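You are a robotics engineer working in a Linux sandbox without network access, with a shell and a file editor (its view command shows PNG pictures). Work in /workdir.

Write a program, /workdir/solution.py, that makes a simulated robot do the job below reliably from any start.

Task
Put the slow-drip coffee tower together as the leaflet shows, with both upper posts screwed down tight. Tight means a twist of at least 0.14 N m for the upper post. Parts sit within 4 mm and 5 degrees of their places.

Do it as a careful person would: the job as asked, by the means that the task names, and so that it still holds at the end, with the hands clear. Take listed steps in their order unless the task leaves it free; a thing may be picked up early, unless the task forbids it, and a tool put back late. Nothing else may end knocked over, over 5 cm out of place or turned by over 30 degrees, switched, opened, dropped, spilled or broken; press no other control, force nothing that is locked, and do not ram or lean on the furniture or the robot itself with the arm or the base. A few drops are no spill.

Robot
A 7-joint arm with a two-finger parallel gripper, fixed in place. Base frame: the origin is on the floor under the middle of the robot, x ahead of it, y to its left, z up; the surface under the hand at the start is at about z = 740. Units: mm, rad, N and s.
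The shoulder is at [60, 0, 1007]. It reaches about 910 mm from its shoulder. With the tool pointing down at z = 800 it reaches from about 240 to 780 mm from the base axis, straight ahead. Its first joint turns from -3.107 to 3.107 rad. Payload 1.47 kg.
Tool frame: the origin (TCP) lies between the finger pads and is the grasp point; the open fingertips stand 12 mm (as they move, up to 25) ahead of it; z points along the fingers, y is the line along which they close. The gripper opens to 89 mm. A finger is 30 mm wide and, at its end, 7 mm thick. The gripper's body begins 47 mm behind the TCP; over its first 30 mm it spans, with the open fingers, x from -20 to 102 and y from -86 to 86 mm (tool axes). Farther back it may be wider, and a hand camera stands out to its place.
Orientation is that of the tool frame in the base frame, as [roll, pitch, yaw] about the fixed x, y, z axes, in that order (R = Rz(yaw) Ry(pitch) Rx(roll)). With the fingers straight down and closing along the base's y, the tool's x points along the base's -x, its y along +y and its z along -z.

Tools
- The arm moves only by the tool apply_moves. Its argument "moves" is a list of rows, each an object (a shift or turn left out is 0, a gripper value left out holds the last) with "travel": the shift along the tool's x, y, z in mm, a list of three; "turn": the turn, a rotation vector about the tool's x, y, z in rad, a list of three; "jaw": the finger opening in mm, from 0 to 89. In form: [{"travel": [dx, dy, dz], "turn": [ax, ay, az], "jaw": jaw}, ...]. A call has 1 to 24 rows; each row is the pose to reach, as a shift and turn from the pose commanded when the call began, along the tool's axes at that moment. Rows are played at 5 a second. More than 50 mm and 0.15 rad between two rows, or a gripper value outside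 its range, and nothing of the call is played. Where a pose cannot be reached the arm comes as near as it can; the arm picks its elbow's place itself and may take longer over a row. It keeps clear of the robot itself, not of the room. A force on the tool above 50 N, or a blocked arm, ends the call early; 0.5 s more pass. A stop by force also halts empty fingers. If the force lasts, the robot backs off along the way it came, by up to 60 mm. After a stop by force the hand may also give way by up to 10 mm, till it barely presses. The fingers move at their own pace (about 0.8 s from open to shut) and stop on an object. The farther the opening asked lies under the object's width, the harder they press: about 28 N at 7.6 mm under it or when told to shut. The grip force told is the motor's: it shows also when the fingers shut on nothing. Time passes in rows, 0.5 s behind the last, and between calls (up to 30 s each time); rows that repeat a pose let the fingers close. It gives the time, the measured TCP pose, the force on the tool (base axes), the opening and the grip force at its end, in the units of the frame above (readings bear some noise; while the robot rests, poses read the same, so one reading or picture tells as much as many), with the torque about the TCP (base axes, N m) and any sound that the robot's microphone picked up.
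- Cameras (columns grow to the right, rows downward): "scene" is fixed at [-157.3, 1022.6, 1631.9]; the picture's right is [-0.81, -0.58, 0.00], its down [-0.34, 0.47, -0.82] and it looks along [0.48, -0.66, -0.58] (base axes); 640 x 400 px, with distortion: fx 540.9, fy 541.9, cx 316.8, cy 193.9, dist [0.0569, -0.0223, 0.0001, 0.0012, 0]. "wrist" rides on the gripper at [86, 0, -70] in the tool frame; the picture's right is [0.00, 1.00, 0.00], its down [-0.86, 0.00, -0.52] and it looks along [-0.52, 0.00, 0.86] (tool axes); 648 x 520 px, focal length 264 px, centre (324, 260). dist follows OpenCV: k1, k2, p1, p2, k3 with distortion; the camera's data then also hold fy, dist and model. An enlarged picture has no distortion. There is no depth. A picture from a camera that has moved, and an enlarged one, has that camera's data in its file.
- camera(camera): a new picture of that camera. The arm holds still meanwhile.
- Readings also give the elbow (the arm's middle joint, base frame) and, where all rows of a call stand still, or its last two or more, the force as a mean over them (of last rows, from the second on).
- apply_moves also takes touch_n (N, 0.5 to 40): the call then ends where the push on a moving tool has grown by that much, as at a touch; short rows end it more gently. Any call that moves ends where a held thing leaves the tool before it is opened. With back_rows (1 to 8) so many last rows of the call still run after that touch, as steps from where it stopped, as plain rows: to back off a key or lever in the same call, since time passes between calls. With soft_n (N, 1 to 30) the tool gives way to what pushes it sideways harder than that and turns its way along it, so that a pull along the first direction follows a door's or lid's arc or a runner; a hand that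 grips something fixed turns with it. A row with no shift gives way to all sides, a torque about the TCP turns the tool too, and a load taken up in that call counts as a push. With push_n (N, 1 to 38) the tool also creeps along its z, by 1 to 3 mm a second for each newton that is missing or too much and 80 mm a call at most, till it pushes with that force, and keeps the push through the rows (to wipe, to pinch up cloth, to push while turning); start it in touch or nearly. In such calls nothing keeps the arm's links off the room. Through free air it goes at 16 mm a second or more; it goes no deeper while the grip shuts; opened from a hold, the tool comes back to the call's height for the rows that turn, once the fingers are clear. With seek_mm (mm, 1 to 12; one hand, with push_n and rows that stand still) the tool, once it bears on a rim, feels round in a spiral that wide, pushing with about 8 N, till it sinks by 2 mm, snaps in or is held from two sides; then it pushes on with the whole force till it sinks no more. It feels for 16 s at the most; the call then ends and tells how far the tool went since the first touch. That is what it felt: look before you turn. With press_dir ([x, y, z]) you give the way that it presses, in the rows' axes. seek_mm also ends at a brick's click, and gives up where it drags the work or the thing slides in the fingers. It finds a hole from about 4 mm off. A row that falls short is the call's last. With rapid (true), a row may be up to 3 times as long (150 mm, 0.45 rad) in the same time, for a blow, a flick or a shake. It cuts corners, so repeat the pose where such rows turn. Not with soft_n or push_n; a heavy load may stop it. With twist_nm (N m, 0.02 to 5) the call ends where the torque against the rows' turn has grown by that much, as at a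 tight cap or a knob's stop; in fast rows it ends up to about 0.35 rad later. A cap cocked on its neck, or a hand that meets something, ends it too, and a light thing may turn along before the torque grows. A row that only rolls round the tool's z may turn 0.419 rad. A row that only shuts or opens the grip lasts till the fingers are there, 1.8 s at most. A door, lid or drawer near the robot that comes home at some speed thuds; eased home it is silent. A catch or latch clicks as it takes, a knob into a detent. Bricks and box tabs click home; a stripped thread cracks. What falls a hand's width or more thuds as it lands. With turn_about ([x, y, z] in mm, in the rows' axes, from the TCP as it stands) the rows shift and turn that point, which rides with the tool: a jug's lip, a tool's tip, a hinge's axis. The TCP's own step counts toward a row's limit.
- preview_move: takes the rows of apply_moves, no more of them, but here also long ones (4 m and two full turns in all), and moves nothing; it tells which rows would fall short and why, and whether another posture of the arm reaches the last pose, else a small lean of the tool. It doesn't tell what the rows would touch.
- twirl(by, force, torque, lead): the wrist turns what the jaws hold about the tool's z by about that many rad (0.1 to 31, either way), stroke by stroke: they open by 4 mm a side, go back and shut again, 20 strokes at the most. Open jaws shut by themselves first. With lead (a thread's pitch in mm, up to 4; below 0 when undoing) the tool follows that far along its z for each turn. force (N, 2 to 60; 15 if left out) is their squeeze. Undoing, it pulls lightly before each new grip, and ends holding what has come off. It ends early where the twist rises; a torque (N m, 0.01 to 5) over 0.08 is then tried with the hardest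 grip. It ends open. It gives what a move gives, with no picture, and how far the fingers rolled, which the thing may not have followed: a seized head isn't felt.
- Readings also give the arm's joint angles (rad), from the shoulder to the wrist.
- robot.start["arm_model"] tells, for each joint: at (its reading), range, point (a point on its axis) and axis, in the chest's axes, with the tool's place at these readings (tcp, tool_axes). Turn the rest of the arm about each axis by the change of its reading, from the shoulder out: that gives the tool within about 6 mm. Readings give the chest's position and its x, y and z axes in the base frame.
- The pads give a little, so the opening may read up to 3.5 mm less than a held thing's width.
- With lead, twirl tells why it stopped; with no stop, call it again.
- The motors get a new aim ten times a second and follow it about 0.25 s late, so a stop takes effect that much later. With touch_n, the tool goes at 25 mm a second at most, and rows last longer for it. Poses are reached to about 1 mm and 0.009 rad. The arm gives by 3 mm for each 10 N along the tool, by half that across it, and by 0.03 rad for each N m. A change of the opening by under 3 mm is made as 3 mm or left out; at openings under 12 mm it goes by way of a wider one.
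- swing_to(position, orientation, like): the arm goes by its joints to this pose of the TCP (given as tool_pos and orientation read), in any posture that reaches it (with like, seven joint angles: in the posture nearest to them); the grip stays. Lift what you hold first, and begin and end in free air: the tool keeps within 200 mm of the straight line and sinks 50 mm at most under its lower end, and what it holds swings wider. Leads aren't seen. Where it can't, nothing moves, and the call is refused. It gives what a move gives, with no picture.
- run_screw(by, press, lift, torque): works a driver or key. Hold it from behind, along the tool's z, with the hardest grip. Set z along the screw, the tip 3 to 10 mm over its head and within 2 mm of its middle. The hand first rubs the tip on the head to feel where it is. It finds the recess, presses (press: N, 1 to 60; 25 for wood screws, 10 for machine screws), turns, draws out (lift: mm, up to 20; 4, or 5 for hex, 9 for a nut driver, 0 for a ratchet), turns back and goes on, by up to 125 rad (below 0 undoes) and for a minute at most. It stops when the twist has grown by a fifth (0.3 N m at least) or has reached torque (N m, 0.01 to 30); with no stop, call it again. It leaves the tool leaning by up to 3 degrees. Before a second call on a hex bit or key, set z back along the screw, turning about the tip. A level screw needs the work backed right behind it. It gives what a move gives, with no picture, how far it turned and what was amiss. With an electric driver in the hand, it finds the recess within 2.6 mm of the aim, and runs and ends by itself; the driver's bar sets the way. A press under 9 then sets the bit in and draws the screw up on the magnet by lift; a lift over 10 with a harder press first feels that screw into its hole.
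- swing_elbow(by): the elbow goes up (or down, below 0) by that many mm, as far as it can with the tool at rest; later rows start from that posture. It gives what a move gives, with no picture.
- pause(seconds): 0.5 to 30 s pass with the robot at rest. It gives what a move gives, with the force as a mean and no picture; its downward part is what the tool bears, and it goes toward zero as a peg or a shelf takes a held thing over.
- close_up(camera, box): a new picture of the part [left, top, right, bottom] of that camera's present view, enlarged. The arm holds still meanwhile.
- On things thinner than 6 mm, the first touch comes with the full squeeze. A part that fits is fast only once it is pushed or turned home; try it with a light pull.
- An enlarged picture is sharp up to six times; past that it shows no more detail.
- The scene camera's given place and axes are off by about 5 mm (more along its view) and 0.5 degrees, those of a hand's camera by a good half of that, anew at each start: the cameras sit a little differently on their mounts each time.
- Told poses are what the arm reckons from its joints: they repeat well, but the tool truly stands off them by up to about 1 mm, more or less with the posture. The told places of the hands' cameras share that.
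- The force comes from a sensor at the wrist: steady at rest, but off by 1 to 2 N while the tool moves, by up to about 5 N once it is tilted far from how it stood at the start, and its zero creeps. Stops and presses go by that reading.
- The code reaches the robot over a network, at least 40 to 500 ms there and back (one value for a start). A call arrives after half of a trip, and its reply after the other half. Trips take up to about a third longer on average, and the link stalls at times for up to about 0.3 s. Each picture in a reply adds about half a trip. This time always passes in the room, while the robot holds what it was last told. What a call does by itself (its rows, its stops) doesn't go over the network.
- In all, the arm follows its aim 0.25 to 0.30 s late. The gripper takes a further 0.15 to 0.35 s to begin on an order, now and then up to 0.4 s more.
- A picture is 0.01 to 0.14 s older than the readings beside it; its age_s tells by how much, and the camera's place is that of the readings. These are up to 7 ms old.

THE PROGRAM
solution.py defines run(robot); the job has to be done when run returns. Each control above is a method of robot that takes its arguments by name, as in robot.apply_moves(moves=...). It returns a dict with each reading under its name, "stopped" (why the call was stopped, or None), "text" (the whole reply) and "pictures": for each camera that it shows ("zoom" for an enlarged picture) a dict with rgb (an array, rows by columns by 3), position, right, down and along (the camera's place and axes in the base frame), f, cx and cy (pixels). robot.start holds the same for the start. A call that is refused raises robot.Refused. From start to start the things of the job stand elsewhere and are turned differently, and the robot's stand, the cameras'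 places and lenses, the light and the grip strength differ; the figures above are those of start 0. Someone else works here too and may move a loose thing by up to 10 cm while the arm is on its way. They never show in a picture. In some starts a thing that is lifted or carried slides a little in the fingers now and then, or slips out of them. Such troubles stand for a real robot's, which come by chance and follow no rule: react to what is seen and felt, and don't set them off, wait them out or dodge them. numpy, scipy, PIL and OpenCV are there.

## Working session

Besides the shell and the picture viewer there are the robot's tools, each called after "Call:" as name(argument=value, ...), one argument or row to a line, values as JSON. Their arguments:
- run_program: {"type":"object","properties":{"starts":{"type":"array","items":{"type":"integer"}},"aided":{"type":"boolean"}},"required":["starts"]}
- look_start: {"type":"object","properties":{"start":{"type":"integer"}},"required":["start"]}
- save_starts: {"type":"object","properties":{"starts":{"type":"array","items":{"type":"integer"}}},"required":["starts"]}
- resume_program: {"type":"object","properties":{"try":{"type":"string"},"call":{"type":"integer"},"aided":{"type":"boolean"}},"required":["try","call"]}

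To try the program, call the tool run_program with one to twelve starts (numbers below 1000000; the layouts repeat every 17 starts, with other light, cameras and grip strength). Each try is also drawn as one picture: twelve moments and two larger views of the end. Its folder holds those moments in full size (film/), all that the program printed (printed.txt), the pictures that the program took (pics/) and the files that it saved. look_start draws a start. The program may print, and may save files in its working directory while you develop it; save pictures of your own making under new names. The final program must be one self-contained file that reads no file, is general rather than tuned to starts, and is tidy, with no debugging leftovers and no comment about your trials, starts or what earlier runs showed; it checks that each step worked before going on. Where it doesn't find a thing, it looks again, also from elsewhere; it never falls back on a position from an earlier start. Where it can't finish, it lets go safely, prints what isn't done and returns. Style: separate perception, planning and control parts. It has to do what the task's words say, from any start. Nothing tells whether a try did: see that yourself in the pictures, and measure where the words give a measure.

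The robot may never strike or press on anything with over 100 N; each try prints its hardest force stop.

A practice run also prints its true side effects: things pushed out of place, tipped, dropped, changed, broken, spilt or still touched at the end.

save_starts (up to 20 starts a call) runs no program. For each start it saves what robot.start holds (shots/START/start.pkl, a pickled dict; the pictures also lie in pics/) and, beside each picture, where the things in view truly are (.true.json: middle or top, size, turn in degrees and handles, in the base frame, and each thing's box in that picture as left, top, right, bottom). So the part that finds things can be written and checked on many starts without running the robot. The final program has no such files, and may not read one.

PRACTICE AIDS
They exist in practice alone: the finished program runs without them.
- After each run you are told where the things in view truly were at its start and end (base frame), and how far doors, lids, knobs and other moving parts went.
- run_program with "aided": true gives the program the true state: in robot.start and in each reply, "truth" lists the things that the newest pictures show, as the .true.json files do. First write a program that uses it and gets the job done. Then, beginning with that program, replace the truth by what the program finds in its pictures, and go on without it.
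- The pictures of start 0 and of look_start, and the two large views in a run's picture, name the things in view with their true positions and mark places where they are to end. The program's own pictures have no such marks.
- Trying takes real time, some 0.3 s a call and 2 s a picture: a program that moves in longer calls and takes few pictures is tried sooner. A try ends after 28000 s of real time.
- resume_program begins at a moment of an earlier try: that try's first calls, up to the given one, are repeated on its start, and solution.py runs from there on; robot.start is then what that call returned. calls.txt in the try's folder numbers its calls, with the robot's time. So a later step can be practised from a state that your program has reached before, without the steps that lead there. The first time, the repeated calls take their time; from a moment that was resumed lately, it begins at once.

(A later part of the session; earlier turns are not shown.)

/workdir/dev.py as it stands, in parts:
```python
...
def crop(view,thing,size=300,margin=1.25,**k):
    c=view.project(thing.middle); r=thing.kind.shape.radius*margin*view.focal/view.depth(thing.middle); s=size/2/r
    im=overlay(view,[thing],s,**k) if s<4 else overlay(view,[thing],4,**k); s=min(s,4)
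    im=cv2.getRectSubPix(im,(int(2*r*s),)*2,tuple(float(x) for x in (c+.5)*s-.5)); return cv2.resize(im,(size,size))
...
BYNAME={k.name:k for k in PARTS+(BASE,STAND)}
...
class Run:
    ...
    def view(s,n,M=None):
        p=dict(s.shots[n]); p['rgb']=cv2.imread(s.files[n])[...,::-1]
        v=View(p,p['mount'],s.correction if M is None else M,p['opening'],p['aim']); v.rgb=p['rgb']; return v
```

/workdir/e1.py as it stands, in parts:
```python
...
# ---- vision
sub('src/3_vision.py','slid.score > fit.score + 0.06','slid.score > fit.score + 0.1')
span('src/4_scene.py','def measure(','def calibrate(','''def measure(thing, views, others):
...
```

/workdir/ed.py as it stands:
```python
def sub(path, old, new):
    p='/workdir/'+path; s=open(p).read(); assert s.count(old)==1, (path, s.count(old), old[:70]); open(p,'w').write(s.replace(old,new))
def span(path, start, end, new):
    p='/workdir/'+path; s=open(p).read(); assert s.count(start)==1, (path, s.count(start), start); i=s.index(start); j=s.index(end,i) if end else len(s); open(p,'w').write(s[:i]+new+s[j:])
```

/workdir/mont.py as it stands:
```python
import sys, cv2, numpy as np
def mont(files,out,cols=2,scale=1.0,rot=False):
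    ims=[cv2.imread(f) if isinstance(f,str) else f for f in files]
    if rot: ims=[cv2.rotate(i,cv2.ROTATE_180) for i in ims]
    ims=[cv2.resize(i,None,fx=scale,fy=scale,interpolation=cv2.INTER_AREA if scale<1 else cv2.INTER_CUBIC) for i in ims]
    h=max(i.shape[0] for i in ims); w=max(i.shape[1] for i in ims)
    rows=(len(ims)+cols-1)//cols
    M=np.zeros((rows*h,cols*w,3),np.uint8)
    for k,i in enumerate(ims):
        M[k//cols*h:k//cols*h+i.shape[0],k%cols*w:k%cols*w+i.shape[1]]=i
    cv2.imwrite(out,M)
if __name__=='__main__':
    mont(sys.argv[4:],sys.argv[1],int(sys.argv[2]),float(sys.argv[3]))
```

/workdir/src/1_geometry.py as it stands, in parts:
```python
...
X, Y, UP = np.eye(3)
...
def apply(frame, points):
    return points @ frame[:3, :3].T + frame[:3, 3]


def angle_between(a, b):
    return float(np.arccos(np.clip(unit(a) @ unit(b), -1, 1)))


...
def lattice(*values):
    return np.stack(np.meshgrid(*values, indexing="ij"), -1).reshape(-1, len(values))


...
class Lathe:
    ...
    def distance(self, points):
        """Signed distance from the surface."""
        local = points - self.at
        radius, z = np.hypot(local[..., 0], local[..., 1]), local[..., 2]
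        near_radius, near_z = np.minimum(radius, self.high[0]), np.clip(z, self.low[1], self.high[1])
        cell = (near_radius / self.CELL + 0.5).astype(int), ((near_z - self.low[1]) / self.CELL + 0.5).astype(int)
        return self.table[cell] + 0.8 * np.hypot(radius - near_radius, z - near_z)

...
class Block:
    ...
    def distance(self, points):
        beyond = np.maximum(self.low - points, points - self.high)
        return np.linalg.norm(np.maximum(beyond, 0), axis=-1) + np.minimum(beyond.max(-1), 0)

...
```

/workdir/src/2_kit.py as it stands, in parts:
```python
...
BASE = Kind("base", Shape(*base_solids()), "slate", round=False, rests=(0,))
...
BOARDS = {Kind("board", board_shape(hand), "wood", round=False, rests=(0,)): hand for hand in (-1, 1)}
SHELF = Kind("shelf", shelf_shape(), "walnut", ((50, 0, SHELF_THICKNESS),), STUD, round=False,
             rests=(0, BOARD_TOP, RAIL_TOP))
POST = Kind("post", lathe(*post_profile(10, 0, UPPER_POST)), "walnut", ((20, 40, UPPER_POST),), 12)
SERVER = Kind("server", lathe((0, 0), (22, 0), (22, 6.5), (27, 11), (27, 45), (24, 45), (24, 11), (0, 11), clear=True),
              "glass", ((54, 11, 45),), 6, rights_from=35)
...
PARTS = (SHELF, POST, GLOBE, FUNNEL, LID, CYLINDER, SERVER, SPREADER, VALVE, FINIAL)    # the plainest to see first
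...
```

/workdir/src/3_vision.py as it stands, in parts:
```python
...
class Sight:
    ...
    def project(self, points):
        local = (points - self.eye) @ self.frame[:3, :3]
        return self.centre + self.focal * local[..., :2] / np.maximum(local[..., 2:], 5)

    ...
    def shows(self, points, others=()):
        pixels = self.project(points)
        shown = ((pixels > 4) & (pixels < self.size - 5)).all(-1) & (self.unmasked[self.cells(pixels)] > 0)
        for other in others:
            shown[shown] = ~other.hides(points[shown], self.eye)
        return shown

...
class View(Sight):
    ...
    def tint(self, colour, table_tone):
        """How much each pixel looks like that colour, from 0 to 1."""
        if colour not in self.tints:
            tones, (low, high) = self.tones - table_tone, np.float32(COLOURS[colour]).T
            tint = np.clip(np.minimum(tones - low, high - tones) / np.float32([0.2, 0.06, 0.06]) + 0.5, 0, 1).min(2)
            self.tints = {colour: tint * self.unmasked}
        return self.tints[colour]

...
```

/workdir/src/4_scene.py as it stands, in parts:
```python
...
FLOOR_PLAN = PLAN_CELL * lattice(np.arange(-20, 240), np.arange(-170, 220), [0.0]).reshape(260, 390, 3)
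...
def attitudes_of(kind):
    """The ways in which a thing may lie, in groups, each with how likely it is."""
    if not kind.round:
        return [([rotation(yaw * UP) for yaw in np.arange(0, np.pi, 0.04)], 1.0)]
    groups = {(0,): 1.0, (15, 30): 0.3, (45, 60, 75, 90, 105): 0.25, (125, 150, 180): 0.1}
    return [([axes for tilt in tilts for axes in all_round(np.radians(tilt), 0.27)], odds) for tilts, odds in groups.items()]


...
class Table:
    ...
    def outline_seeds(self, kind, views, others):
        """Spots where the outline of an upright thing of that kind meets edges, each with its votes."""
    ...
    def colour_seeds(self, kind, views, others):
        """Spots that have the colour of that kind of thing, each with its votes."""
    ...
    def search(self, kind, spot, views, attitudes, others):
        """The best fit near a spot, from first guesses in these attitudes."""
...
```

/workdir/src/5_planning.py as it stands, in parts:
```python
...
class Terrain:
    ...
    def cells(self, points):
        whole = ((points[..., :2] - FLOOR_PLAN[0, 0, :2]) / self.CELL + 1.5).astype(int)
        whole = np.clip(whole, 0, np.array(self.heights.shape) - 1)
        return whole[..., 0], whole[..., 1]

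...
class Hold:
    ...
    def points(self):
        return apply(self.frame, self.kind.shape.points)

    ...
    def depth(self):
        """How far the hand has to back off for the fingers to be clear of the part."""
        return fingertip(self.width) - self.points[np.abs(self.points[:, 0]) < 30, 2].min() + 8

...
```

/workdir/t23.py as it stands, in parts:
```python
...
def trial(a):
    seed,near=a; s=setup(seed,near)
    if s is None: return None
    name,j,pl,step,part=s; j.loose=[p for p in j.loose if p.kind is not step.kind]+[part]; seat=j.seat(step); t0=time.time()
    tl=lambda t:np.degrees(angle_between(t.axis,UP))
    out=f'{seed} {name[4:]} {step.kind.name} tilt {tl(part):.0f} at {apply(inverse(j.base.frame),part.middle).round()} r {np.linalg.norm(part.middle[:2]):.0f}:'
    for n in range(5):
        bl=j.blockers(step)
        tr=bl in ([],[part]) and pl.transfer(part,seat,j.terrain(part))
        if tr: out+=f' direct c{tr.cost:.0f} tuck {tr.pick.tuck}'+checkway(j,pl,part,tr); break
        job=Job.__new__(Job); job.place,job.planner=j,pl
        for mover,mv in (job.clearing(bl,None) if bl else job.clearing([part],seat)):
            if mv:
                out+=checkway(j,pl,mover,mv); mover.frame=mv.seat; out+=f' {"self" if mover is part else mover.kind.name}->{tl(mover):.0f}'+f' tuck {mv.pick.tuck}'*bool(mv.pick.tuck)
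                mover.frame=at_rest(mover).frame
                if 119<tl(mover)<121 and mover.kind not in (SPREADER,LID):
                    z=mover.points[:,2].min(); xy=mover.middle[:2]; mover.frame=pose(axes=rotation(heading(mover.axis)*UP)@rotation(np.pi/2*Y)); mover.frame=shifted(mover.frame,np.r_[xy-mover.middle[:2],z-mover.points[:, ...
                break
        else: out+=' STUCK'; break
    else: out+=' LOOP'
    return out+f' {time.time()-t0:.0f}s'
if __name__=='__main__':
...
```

View /workdir/tmp/a.png

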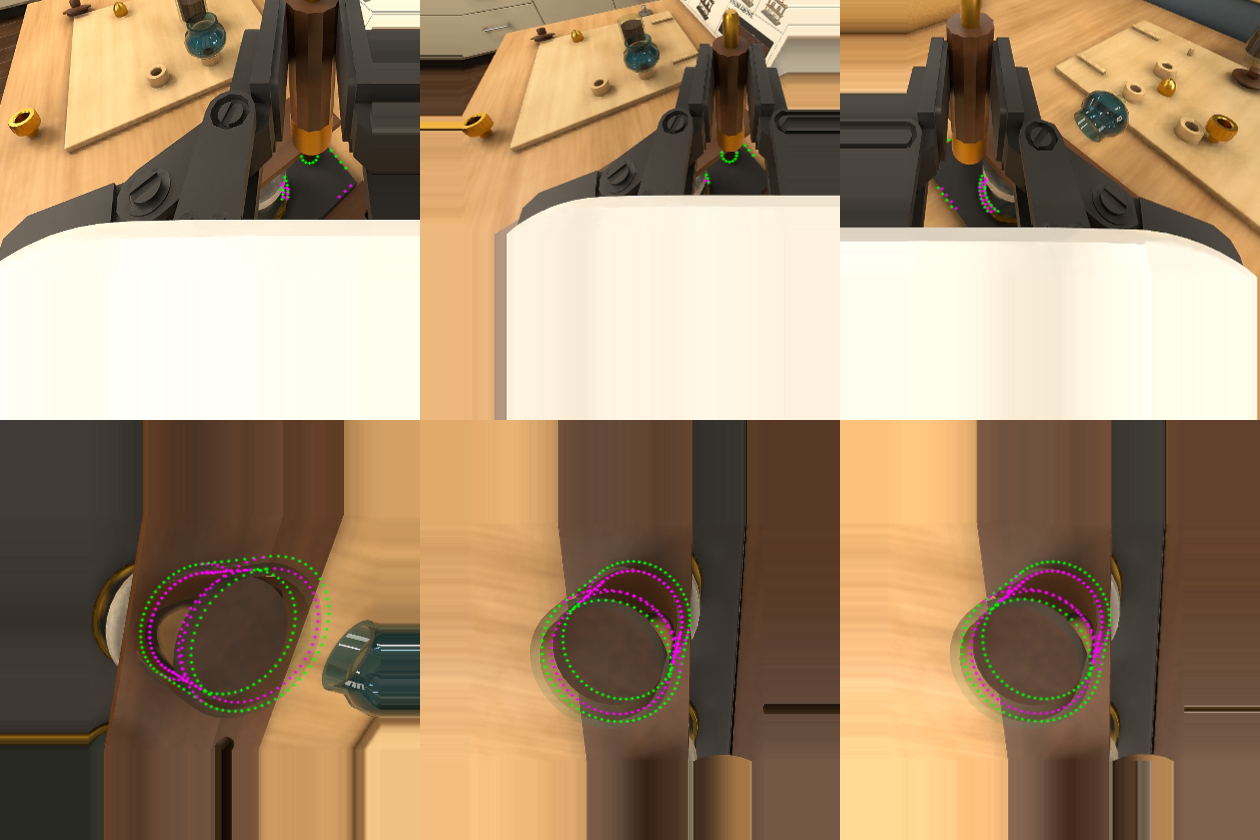

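```bash
cd /workdir; cat > t25.py <<'E'
from dev import *
# t25.py size run:dump:x,y,z[:radius] : crops of the dump's views round a point
size=int(sys.argv[1]); ims=[]
for a in sys.argv[2:]:
    d,name,p,*m=a.split(':'); r=Run(d,name); p=np.array(eval(p),float); rad=float(m[0]) if m else 80; vs=[r.view(n) for n in r.views]
    vs=sorted(vs,key=lambda v:np.linalg.norm(v.aim-p)-1e4*v.shows(p[None])[0])[:4]
    for v in vs:
        c=v.project(p); w=rad*v.focal/v.depth(p); ims.append(cv2.resize(cv2.getRectSubPix(v.rgb[...,::-1].copy(),(int(2*w),)*2,tuple(map(float,c))),(size,size),interpolation=cv2.INTER_CUBIC))
cv2.imwrite('tmp/a.png',np.vstack([np.hstack(ims[i:i+4]) for i in range(0,len(ims),4)]))
E
python3 t25.py 300 018_start9:before10:287,584,750:110 018_start10:before0:200,436,770:60 018_start5:before21:320,348,764:70 018_start9:before7:372,350,750:170 2>&1 | tail -3; ls runs/018_start9/*.pkl | tr '\n' ' ' | sed 's/runs.018_start9.//g'
```

```text
before0.pkl before1.pkl before10.pkl before11.pkl before13.pkl before14.pkl before15.pkl before17.pkl before18.pkl before20.pkl before22.pkl before24.pkl before26.pkl before27.pkl before29.pkl before3.pkl before31.pkl before33.pkl before5.pkl before7.pkl before9.pkl end.pkl survey.pkl trouble13.pkl trouble17.pkl trouble20.pkl trouble22.pkl trouble24.pkl trouble26.pkl trouble29.pkl trouble3.pkl trouble31.pkl trouble33.pkl trouble35.pkl trouble5.pkl trouble7.pkl trouble9.pkl 
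```

View /workdir/tmp/a.png

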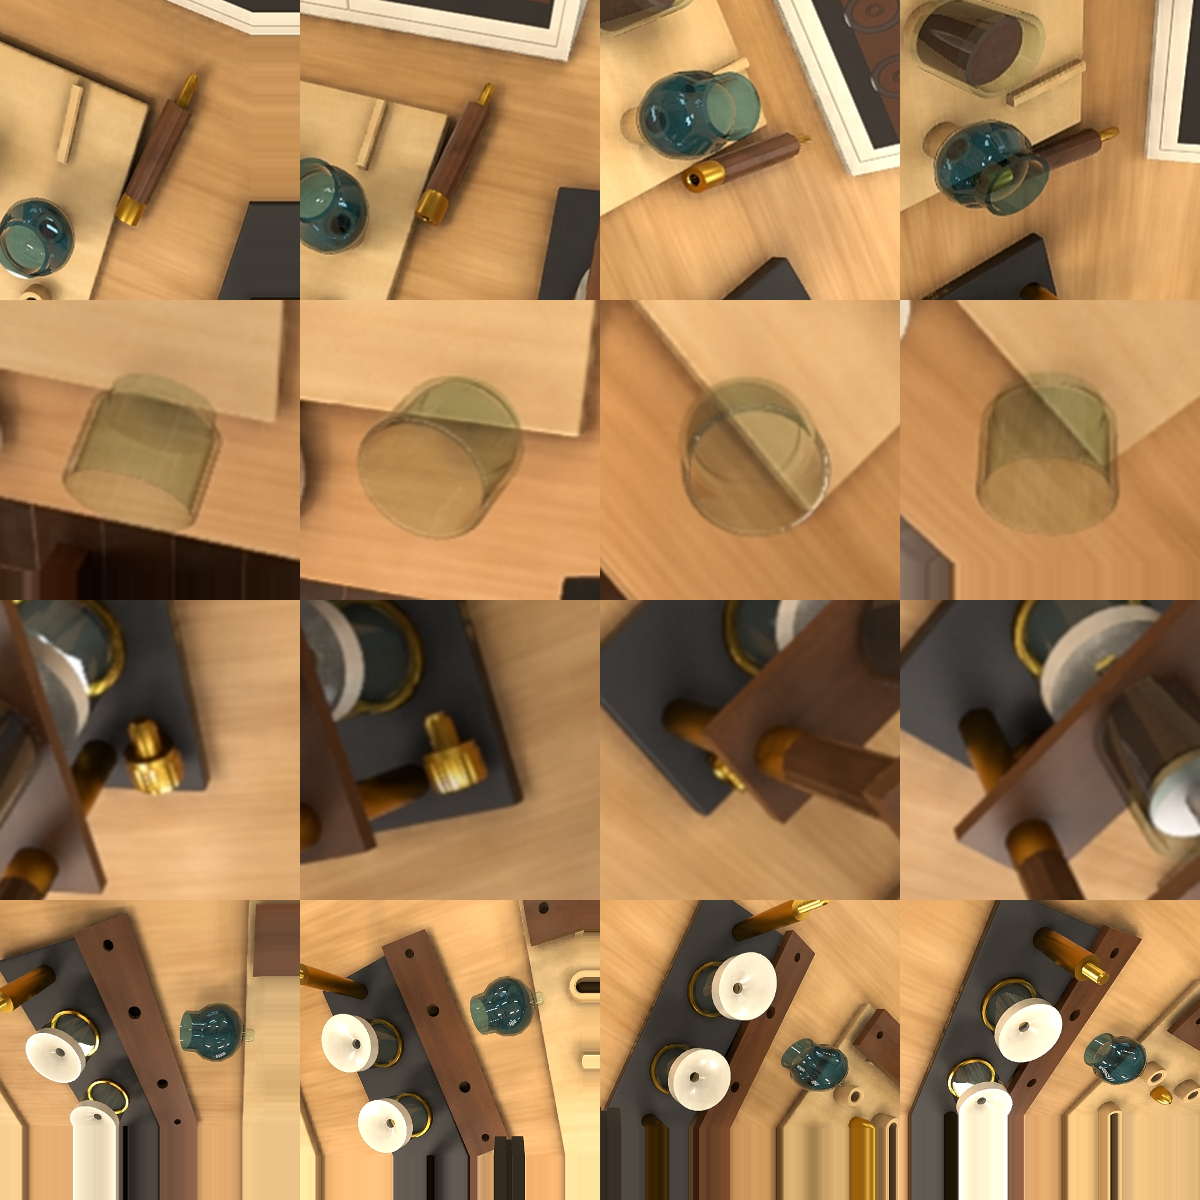

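```bash
cd /workdir; cat > t26.py <<'E'
from dev import *
# t26.py run dump kind x,y,z : why a search fails
d,name,kind,p=sys.argv[1:5]; r=Run(d,name); kind=BYNAME[kind]; p=np.array(eval(p),float); vs=[r.view(n) for n in r.views]; T=r.table
others=[t for t in [r.base]+r.boards+r.loose+r.placed if not (t.kind is kind and np.linalg.norm(t.middle-p)<40)]
c=np.unravel_index(np.linalg.norm(FLOOR_PLAN[...,:2]-p[:2],axis=2).argmin(),T.top.shape); print('top',T.top[c],'surr',T.surroundings[c],len(vs),'views')
seeder=T.outline_seeds if kind.colour=='glass' else T.colour_seeds
S=sorted(seeder(kind,vs,[o for o in others if o.kind not in BOARDS and o.kind is not BASE]),key=lambda s:-s[1]); print([(int(np.linalg.norm((s-p)[:2])),round(float(v),2)) for s,v in S[:12]],len(S))
s=min(S,key=lambda s:np.linalg.norm((s[0]-p)[:2]))[0]
for spot in (s,p*[1,1,0]):
  for att,_ in attitudes_of(kind):
    t0=time.time(); f=T.search(kind,spot,vs,att,others); print('  ',(f.middle-p).round(),round(np.degrees(angle_between(f.axis,UP))),round(f.score,2),f'{time.time()-t0:.1f}s',end=';')
  print()
E
python3 t26.py 018_start9 before10 post 287,584,750; python3 t26.py 018_start10 before0 server 200,436,770;  python3 t26.py 018_start9 before7 shelf 372,350,744
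```

```text
top True surr 0.0 12 views
[(337, 0.76), (616, 0.68), (361, 0.54), (14, 0.49), (650, 0.48), (655, 0.47), (601, 0.33), (729, 0.28), (706, 0.27), (685, 0.25), (113, 0.22), (635, 0.19)] 50
   [ 6. -6. 43.] 0 0.22 0.2s;   [ -6. -12.  40.] 30 0.23 0.5s;   [ 7. -8. -1.] 90 0.38 1.9s;   [ 8. -8. 20.] 127 0.26 0.6s;
   [  0. -12.  43.] 0 0.2 0.1s;   [ 3. -5. 42.] 31 0.24 0.5s;   [ 2. -5. -2.] 90 0.34 1.9s;   [  8. -10.  22.] 124 0.26 0.6s;
top True surr 0.0 12 views
[(422, 0.54), (233, 0.47), (233, 0.47), (234, 0.47), (424, 0.45), (233, 0.44), (285, 0.43), (517, 0.39), (420, 0.39), (110, 0.39), (537, 0.36), (422, 0.36)] 114
   [1. 2. 1.] 2 0.29 0.3s;   [-1.  0.  0.] 27 0.55 1.2s;   [-1. -0.  1.] 41 0.28 3.3s;   [-3. -4.  7.] 151 0.28 1.5s;
   [1. 2. 3.] 0 0.29 0.3s;   [-1.  0.  0.] 27 0.55 1.3s;   [-2.  1.  2.] 104 0.28 3.3s;   [-3. -4.  7.] 150 0.28 1.4s;
top True surr 0.0 4 views
[(8, 0.26), (244, 0.07)] 2
   [ 1. -0.  6.] 0 0.4 1.9s;
   [ 1. -0.  6.] 0 0.43 1.8s;
```

```bash
cd /workdir; cat > t27.py <<'E'
from dev import *
ims=[]
def case(d,name,kind,p,group):
    r=Run(d,name); p=np.array(p,float); vs=[r.view(n) for n in r.views]; T=r.table
    others=[t for t in [r.base]+r.boards+r.loose+r.placed if not (t.kind is kind and np.linalg.norm(t.middle-p)<40)]
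    j=T.judged; raw=[]
    def J(f,v,o):
        s=f.score; g=j(f,v,o); raw.append((round(s,2),round(g.score,2))); global VS; VS=v; return g
    T.judged=J; f=T.search(kind,p*[1,1,0],vs,attitudes_of(kind)[group][0],others); print(kind.name,f.middle,raw,[(o.kind.name,o.distance(f.points).min().round(1)) for o in others if o.distance(f.points).min()<5])
    for v in VS[:4]: ims.append(crop(v,f,300,1.2,others=others,dot=16))
    return r,vs,others
case('018_start9','before10',POST,(287,584,750),2)
case('018_start9','before7',SHELF,(372,350,744),0)
r,vs,others=case('018_start10','before0',SERVER,(200,436,770),1)
S=sorted(r.table.outline_seeds(SERVER,vs,[o for o in others if o.kind not in BOARDS and o.kind is not BASE]),key=lambda s:-s[1])
print([(s[:2].round().tolist(),round(v,2)) for s,v in S[:10]], [i for i,(s,v) in enumerate(S) if np.linalg.norm(s[:2]-[200,436])<20], [o.kind.name for o in others])
cv2.imwrite('tmp/a.png',np.vstack([np.hstack(ims[i:i+4]) for i in range(0,8,4)]))
E
python3 t27.py
```

```text
post [289.17 578.86 747.91] [(0.34, np.float64(0.34)), (0.32, np.float64(0.32)), (0.32, np.float64(0.32)), (0.32, np.float64(0.32))] []
shelf [372.94 349.68 750.23] [(0.38, np.float64(0.38)), (0.43, np.float64(0.43)), (0.26, np.float64(0.26))] [('base', np.float64(-0.8))]
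server [199.19 436.09 770.13] [(0.55, np.float64(0.55)), (0.54, np.float64(0.54)), (0.39, np.float64(0.39)), (0.39, np.float64(0.39))] [('board', np.float64(0.5))]
[([520.0, 160.0], np.float64(0.54)), ([428.0, 382.0], np.float64(0.47)), ([428.0, 382.0], np.float64(0.47)), ([428.0, 380.0], np.float64(0.47)), ([520.0, 158.0], np.float64(0.45)), ([428.0, 382.0], np.float64(0.44)), ([485.0, 450.0], np.float64(0.43)), ([598.0, 105.0], np.float64(0.39)), ([518.0, 160.0], np.float64(0.39)), ([102.0, 488.0], np.float64(0.39))] [18, 19, 23, 71] ['base', 'board', 'board', 'shelf', 'shelf']
```

View /workdir/tmp/a.png

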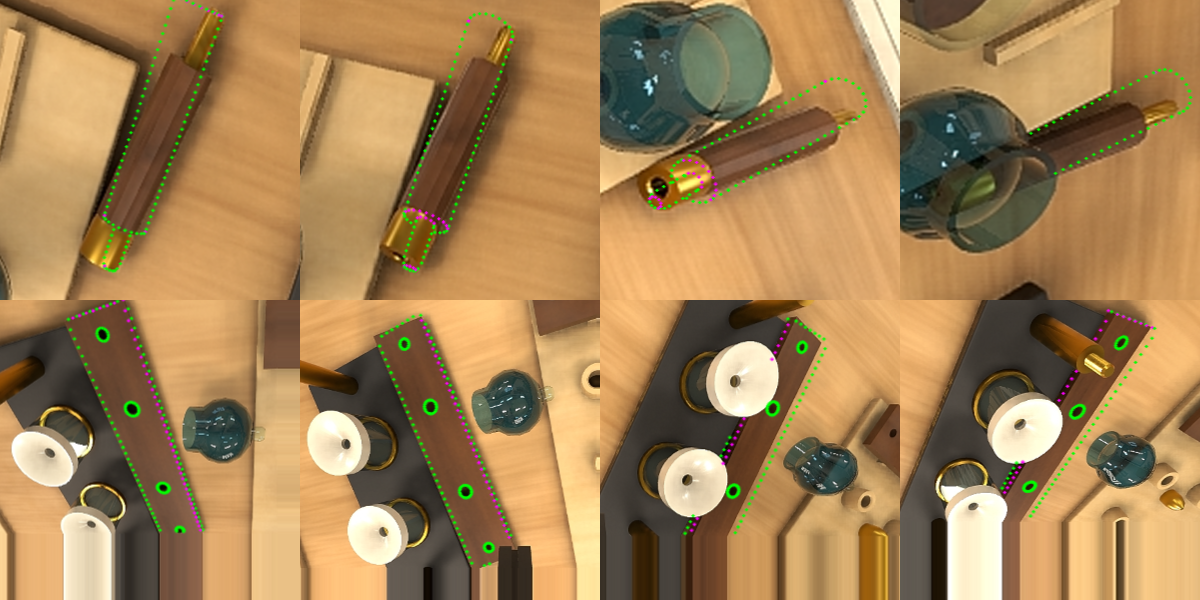

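```bash
cd /workdir; cat > t28.py <<'E'
from dev import *
P=[]
for d in ('015_start0','015_start6','015_start7','015_start8','017_start1','017_start2','017_start3','017_start4','018_start5','018_start9'):
    r=Run(d,'survey'); b=Run(d,'before0'); vs=[r.view(n) for n in b.views]; T=r.table; things=[r.base]+r.boards+r.loose
    def tones(pts,own):
        out=[]
        for v in vs:
            s=v.shows(pts,[o for o in things if o not in own and np.linalg.norm(o.middle-pts.mean(0))<250]); out.append(v.tones[v.cells(v.project(pts[s]))]-T.tone)
        return np.vstack(out)
    g=np.vstack([tones(t.points[::9],[t]) for t in r.loose if t.kind is SERVER])
    w=np.vstack([tones(apply(t.frame,lattice(np.arange(-120,121,12),np.arange(-240,20,12),[10.2])),[t]) for t in r.boards])
    q=lambda a:' '.join(str(np.percentile(a[:,k],[15,50,85]).round(2)) for k in range(3))
    print(d[4:],'G',q(g),' B',q(w))
E
python3 t28.py
```

```text
start0 G [-0.29 -0.11  0.  ] [-0.17 -0.09 -0.01] [-0.06 -0.01  0.02]  B [-0.19  0.04  0.15] [-0.08 -0.05 -0.02] [0.   0.03 0.06]
start6 G [-0.16 -0.03  0.08] [-0.22 -0.16 -0.12] [-0.01  0.01  0.05]  B [-0.21  0.04  0.15] [-0.12 -0.08 -0.05] [0.01 0.03 0.06]
start7 G [-0.32 -0.17 -0.02] [-0.18 -0.11 -0.04] [-0.05 -0.01  0.03]  B [-0.2   0.08  0.2 ] [-0.11 -0.09 -0.06] [0.02 0.04 0.07]
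start8 G [-0.17 -0.05  0.07] [-0.21 -0.15 -0.11] [-0.02  0.    0.04]  B [-0.21  0.03  0.14] [-0.12 -0.07 -0.03] [-0.    0.03  0.05]
start1 G [-0.28 -0.12  0.01] [-0.18 -0.1  -0.  ] [-0.05 -0.    0.04]  B [-0.24  0.02  0.15] [-0.07 -0.04 -0.01] [0.   0.03 0.05]
start2 G [-0.17 -0.04  0.07] [-0.24 -0.18 -0.13] [-0.    0.02  0.05]  B [-0.2   0.04  0.15] [-0.12 -0.09 -0.07] [0.01 0.04 0.07]
start3 G [-0.35 -0.19 -0.06] [-0.15 -0.08 -0.01] [-0.06 -0.02  0.02]  B [-0.2   0.06  0.16] [-0.08 -0.06 -0.04] [0.01 0.03 0.06]
start4 G [-0.31 -0.09  0.06] [-0.19 -0.08  0.  ] [-0.06 -0.01  0.04]  B [-0.16  0.09  0.24] [-0.12 -0.06 -0.03] [0.   0.03 0.06]
start5 G [-0.2  -0.06  0.04] [-0.17 -0.09  0.01] [-0.04 -0.01  0.03]  B [-0.13  0.08  0.2 ] [-0.06 -0.03 -0.  ] [-0.    0.03  0.05]
start9 G [-0.17 -0.05  0.06] [-0.17 -0.11 -0.07] [-0.03  0.    0.03]  B [-0.18  0.03  0.13] [-0.08 -0.03 -0.  ] [-0.    0.03  0.05]
```

```bash
cd /workdir; cat > e11.py <<'E'
from ed import *
sub('src/3_vision.py','''            self.tints = {colour: tint * self.unmasked}
''','''            if colour == "glass":
                round_about = cv2.GaussianBlur(tones[..., 1] * tint, (0, 0), 30 * self.scale)
                round_about /= cv2.GaussianBlur(tint, (0, 0), 30 * self.scale) + 1e-3
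                tint *= np.clip((round_about - tones[..., 1]) / 0.06, 0, 1)
            self.tints = {colour: tint * self.unmasked}
''')
sub('src/3_vision.py','''"""How much each pixel looks like that colour, from 0 to 1."""''','''"""How much each pixel looks like that colour, from 0 to 1; glass is greener than the wood round it."""''')
E
python3 e11.py; cat > t28.py <<'E'
from dev import *
def f(a):
    d,truth=a
    r=Run(d,'survey'); b=Run(d,'before0'); vs=[r.view(n) for n in b.views]; T=r.table
    P=[t.middle for t in r.loose if t.kind is SERVER]+truth
    oth=[t for t in r.loose if PARTS.index(t.kind)<PARTS.index(SERVER)]+[r.base]; t0=time.time()
    S=sorted(T.colour_seeds(SERVER,vs,oth),key=lambda s:-s[1])
    return d[4:]+f' {time.time()-t0:.0f}s '+str([next(((i,round(float(v),2),int(np.linalg.norm((s-p)[:2]))) for i,(s,v) in enumerate(S) if np.linalg.norm((s-p)[:2])<22),None) for p in P])+str([round(float(v),2) for s,v in S[:6]])
import multiprocessing as mp
with mp.Pool(2) as p:
    for o in p.imap(f,[(d,[]) for d in ('015_start0','015_start6','015_start7','015_start8','017_start1','017_start2','017_start3','017_start4','018_start5','018_start9')]+[('018_start10',[np.array([200,436,770])])]): print(o)
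E
python3 t28.py
```

```text
start0 1s [(0, 0.79, 10), (1, 0.76, 6)][0.79, 0.76, 0.55, 0.52, 0.46, 0.45]
start6 1s [(1, 0.73, 17), (2, 0.66, 14)][0.81, 0.73, 0.66, 0.54, 0.52, 0.49]
start7 1s [(1, 0.64, 6), (2, 0.56, 4)][0.66, 0.64, 0.56, 0.47, 0.46, 0.44]
start8 1s [(0, 0.71, 13), None][0.71, 0.7, 0.66, 0.54, 0.52, 0.52]
start1 1s [(9, 0.27, 11), (0, 0.83, 9)][0.83, 0.61, 0.6, 0.46, 0.43, 0.38]
start2 1s [(1, 0.67, 12), (0, 0.77, 11)][0.77, 0.67, 0.61, 0.45, 0.44, 0.42]
start3 1s [(0, 0.68, 12), (2, 0.56, 15)][0.68, 0.64, 0.56, 0.54, 0.45, 0.35]
start4 1s [(1, 0.79, 11), (10, 0.22, 14)][0.87, 0.79, 0.76, 0.66, 0.55, 0.54]
start5 1s [(3, 0.51, 6), (0, 0.82, 9)][0.82, 0.7, 0.68, 0.51, 0.5, 0.47]
start9 1s [None][0.68, 0.65, 0.55, 0.51, 0.5, 0.48]
start10 1s [(0, 0.74, 11), (3, 0.51, 16)][0.74, 0.6, 0.55, 0.51, 0.46, 0.45]
```

```bash
cd /workdir && ls && wc -l src/*.py && cat build.py
```

```text
build.py
data
debug.py
dev.py
devlib.py
e1.py
e10.py
e11.py
e2.py
e3.py
e4.py
e5.py
e6.py
e7.py
e8.py
e9.py
ed.py
exp.py
exp1.py
fitdev.py
geo
inject.py
mont.py
pics
runs
shots
show.sh
solution.py
src
src_015
start0
t1.py
t10.py
t11.py
t12.py
t13.py
t14.py
t15.py
t16.py
t17.py
t18.py
t19.py
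t2.py
t20.py
t21.py
t22.py
t23.py
t24.py
t25.py
t26.py
t27.py
t28.py
t3.py
t4.py
t5.py
t6.py
t7.py
t8.py
t9.py
t_cal.py
t_fing.py
t_geo.py
tmp
  227 src/1_geometry.py
  155 src/2_kit.py
  246 src/3_vision.py
  244 src/4_scene.py
  415 src/5_planning.py
  149 src/6_control.py
  508 src/7_job.py
 1944 total
import glob,sys
s=''.join(open(f).read() for f in sorted(glob.glob('/workdir/src/[0-9]_*.py')))
for extra in sys.argv[1:]: s+=open(extra).read()
open('/workdir/solution.py','w').write(s); print(len(s.splitlines()),'lines')
```

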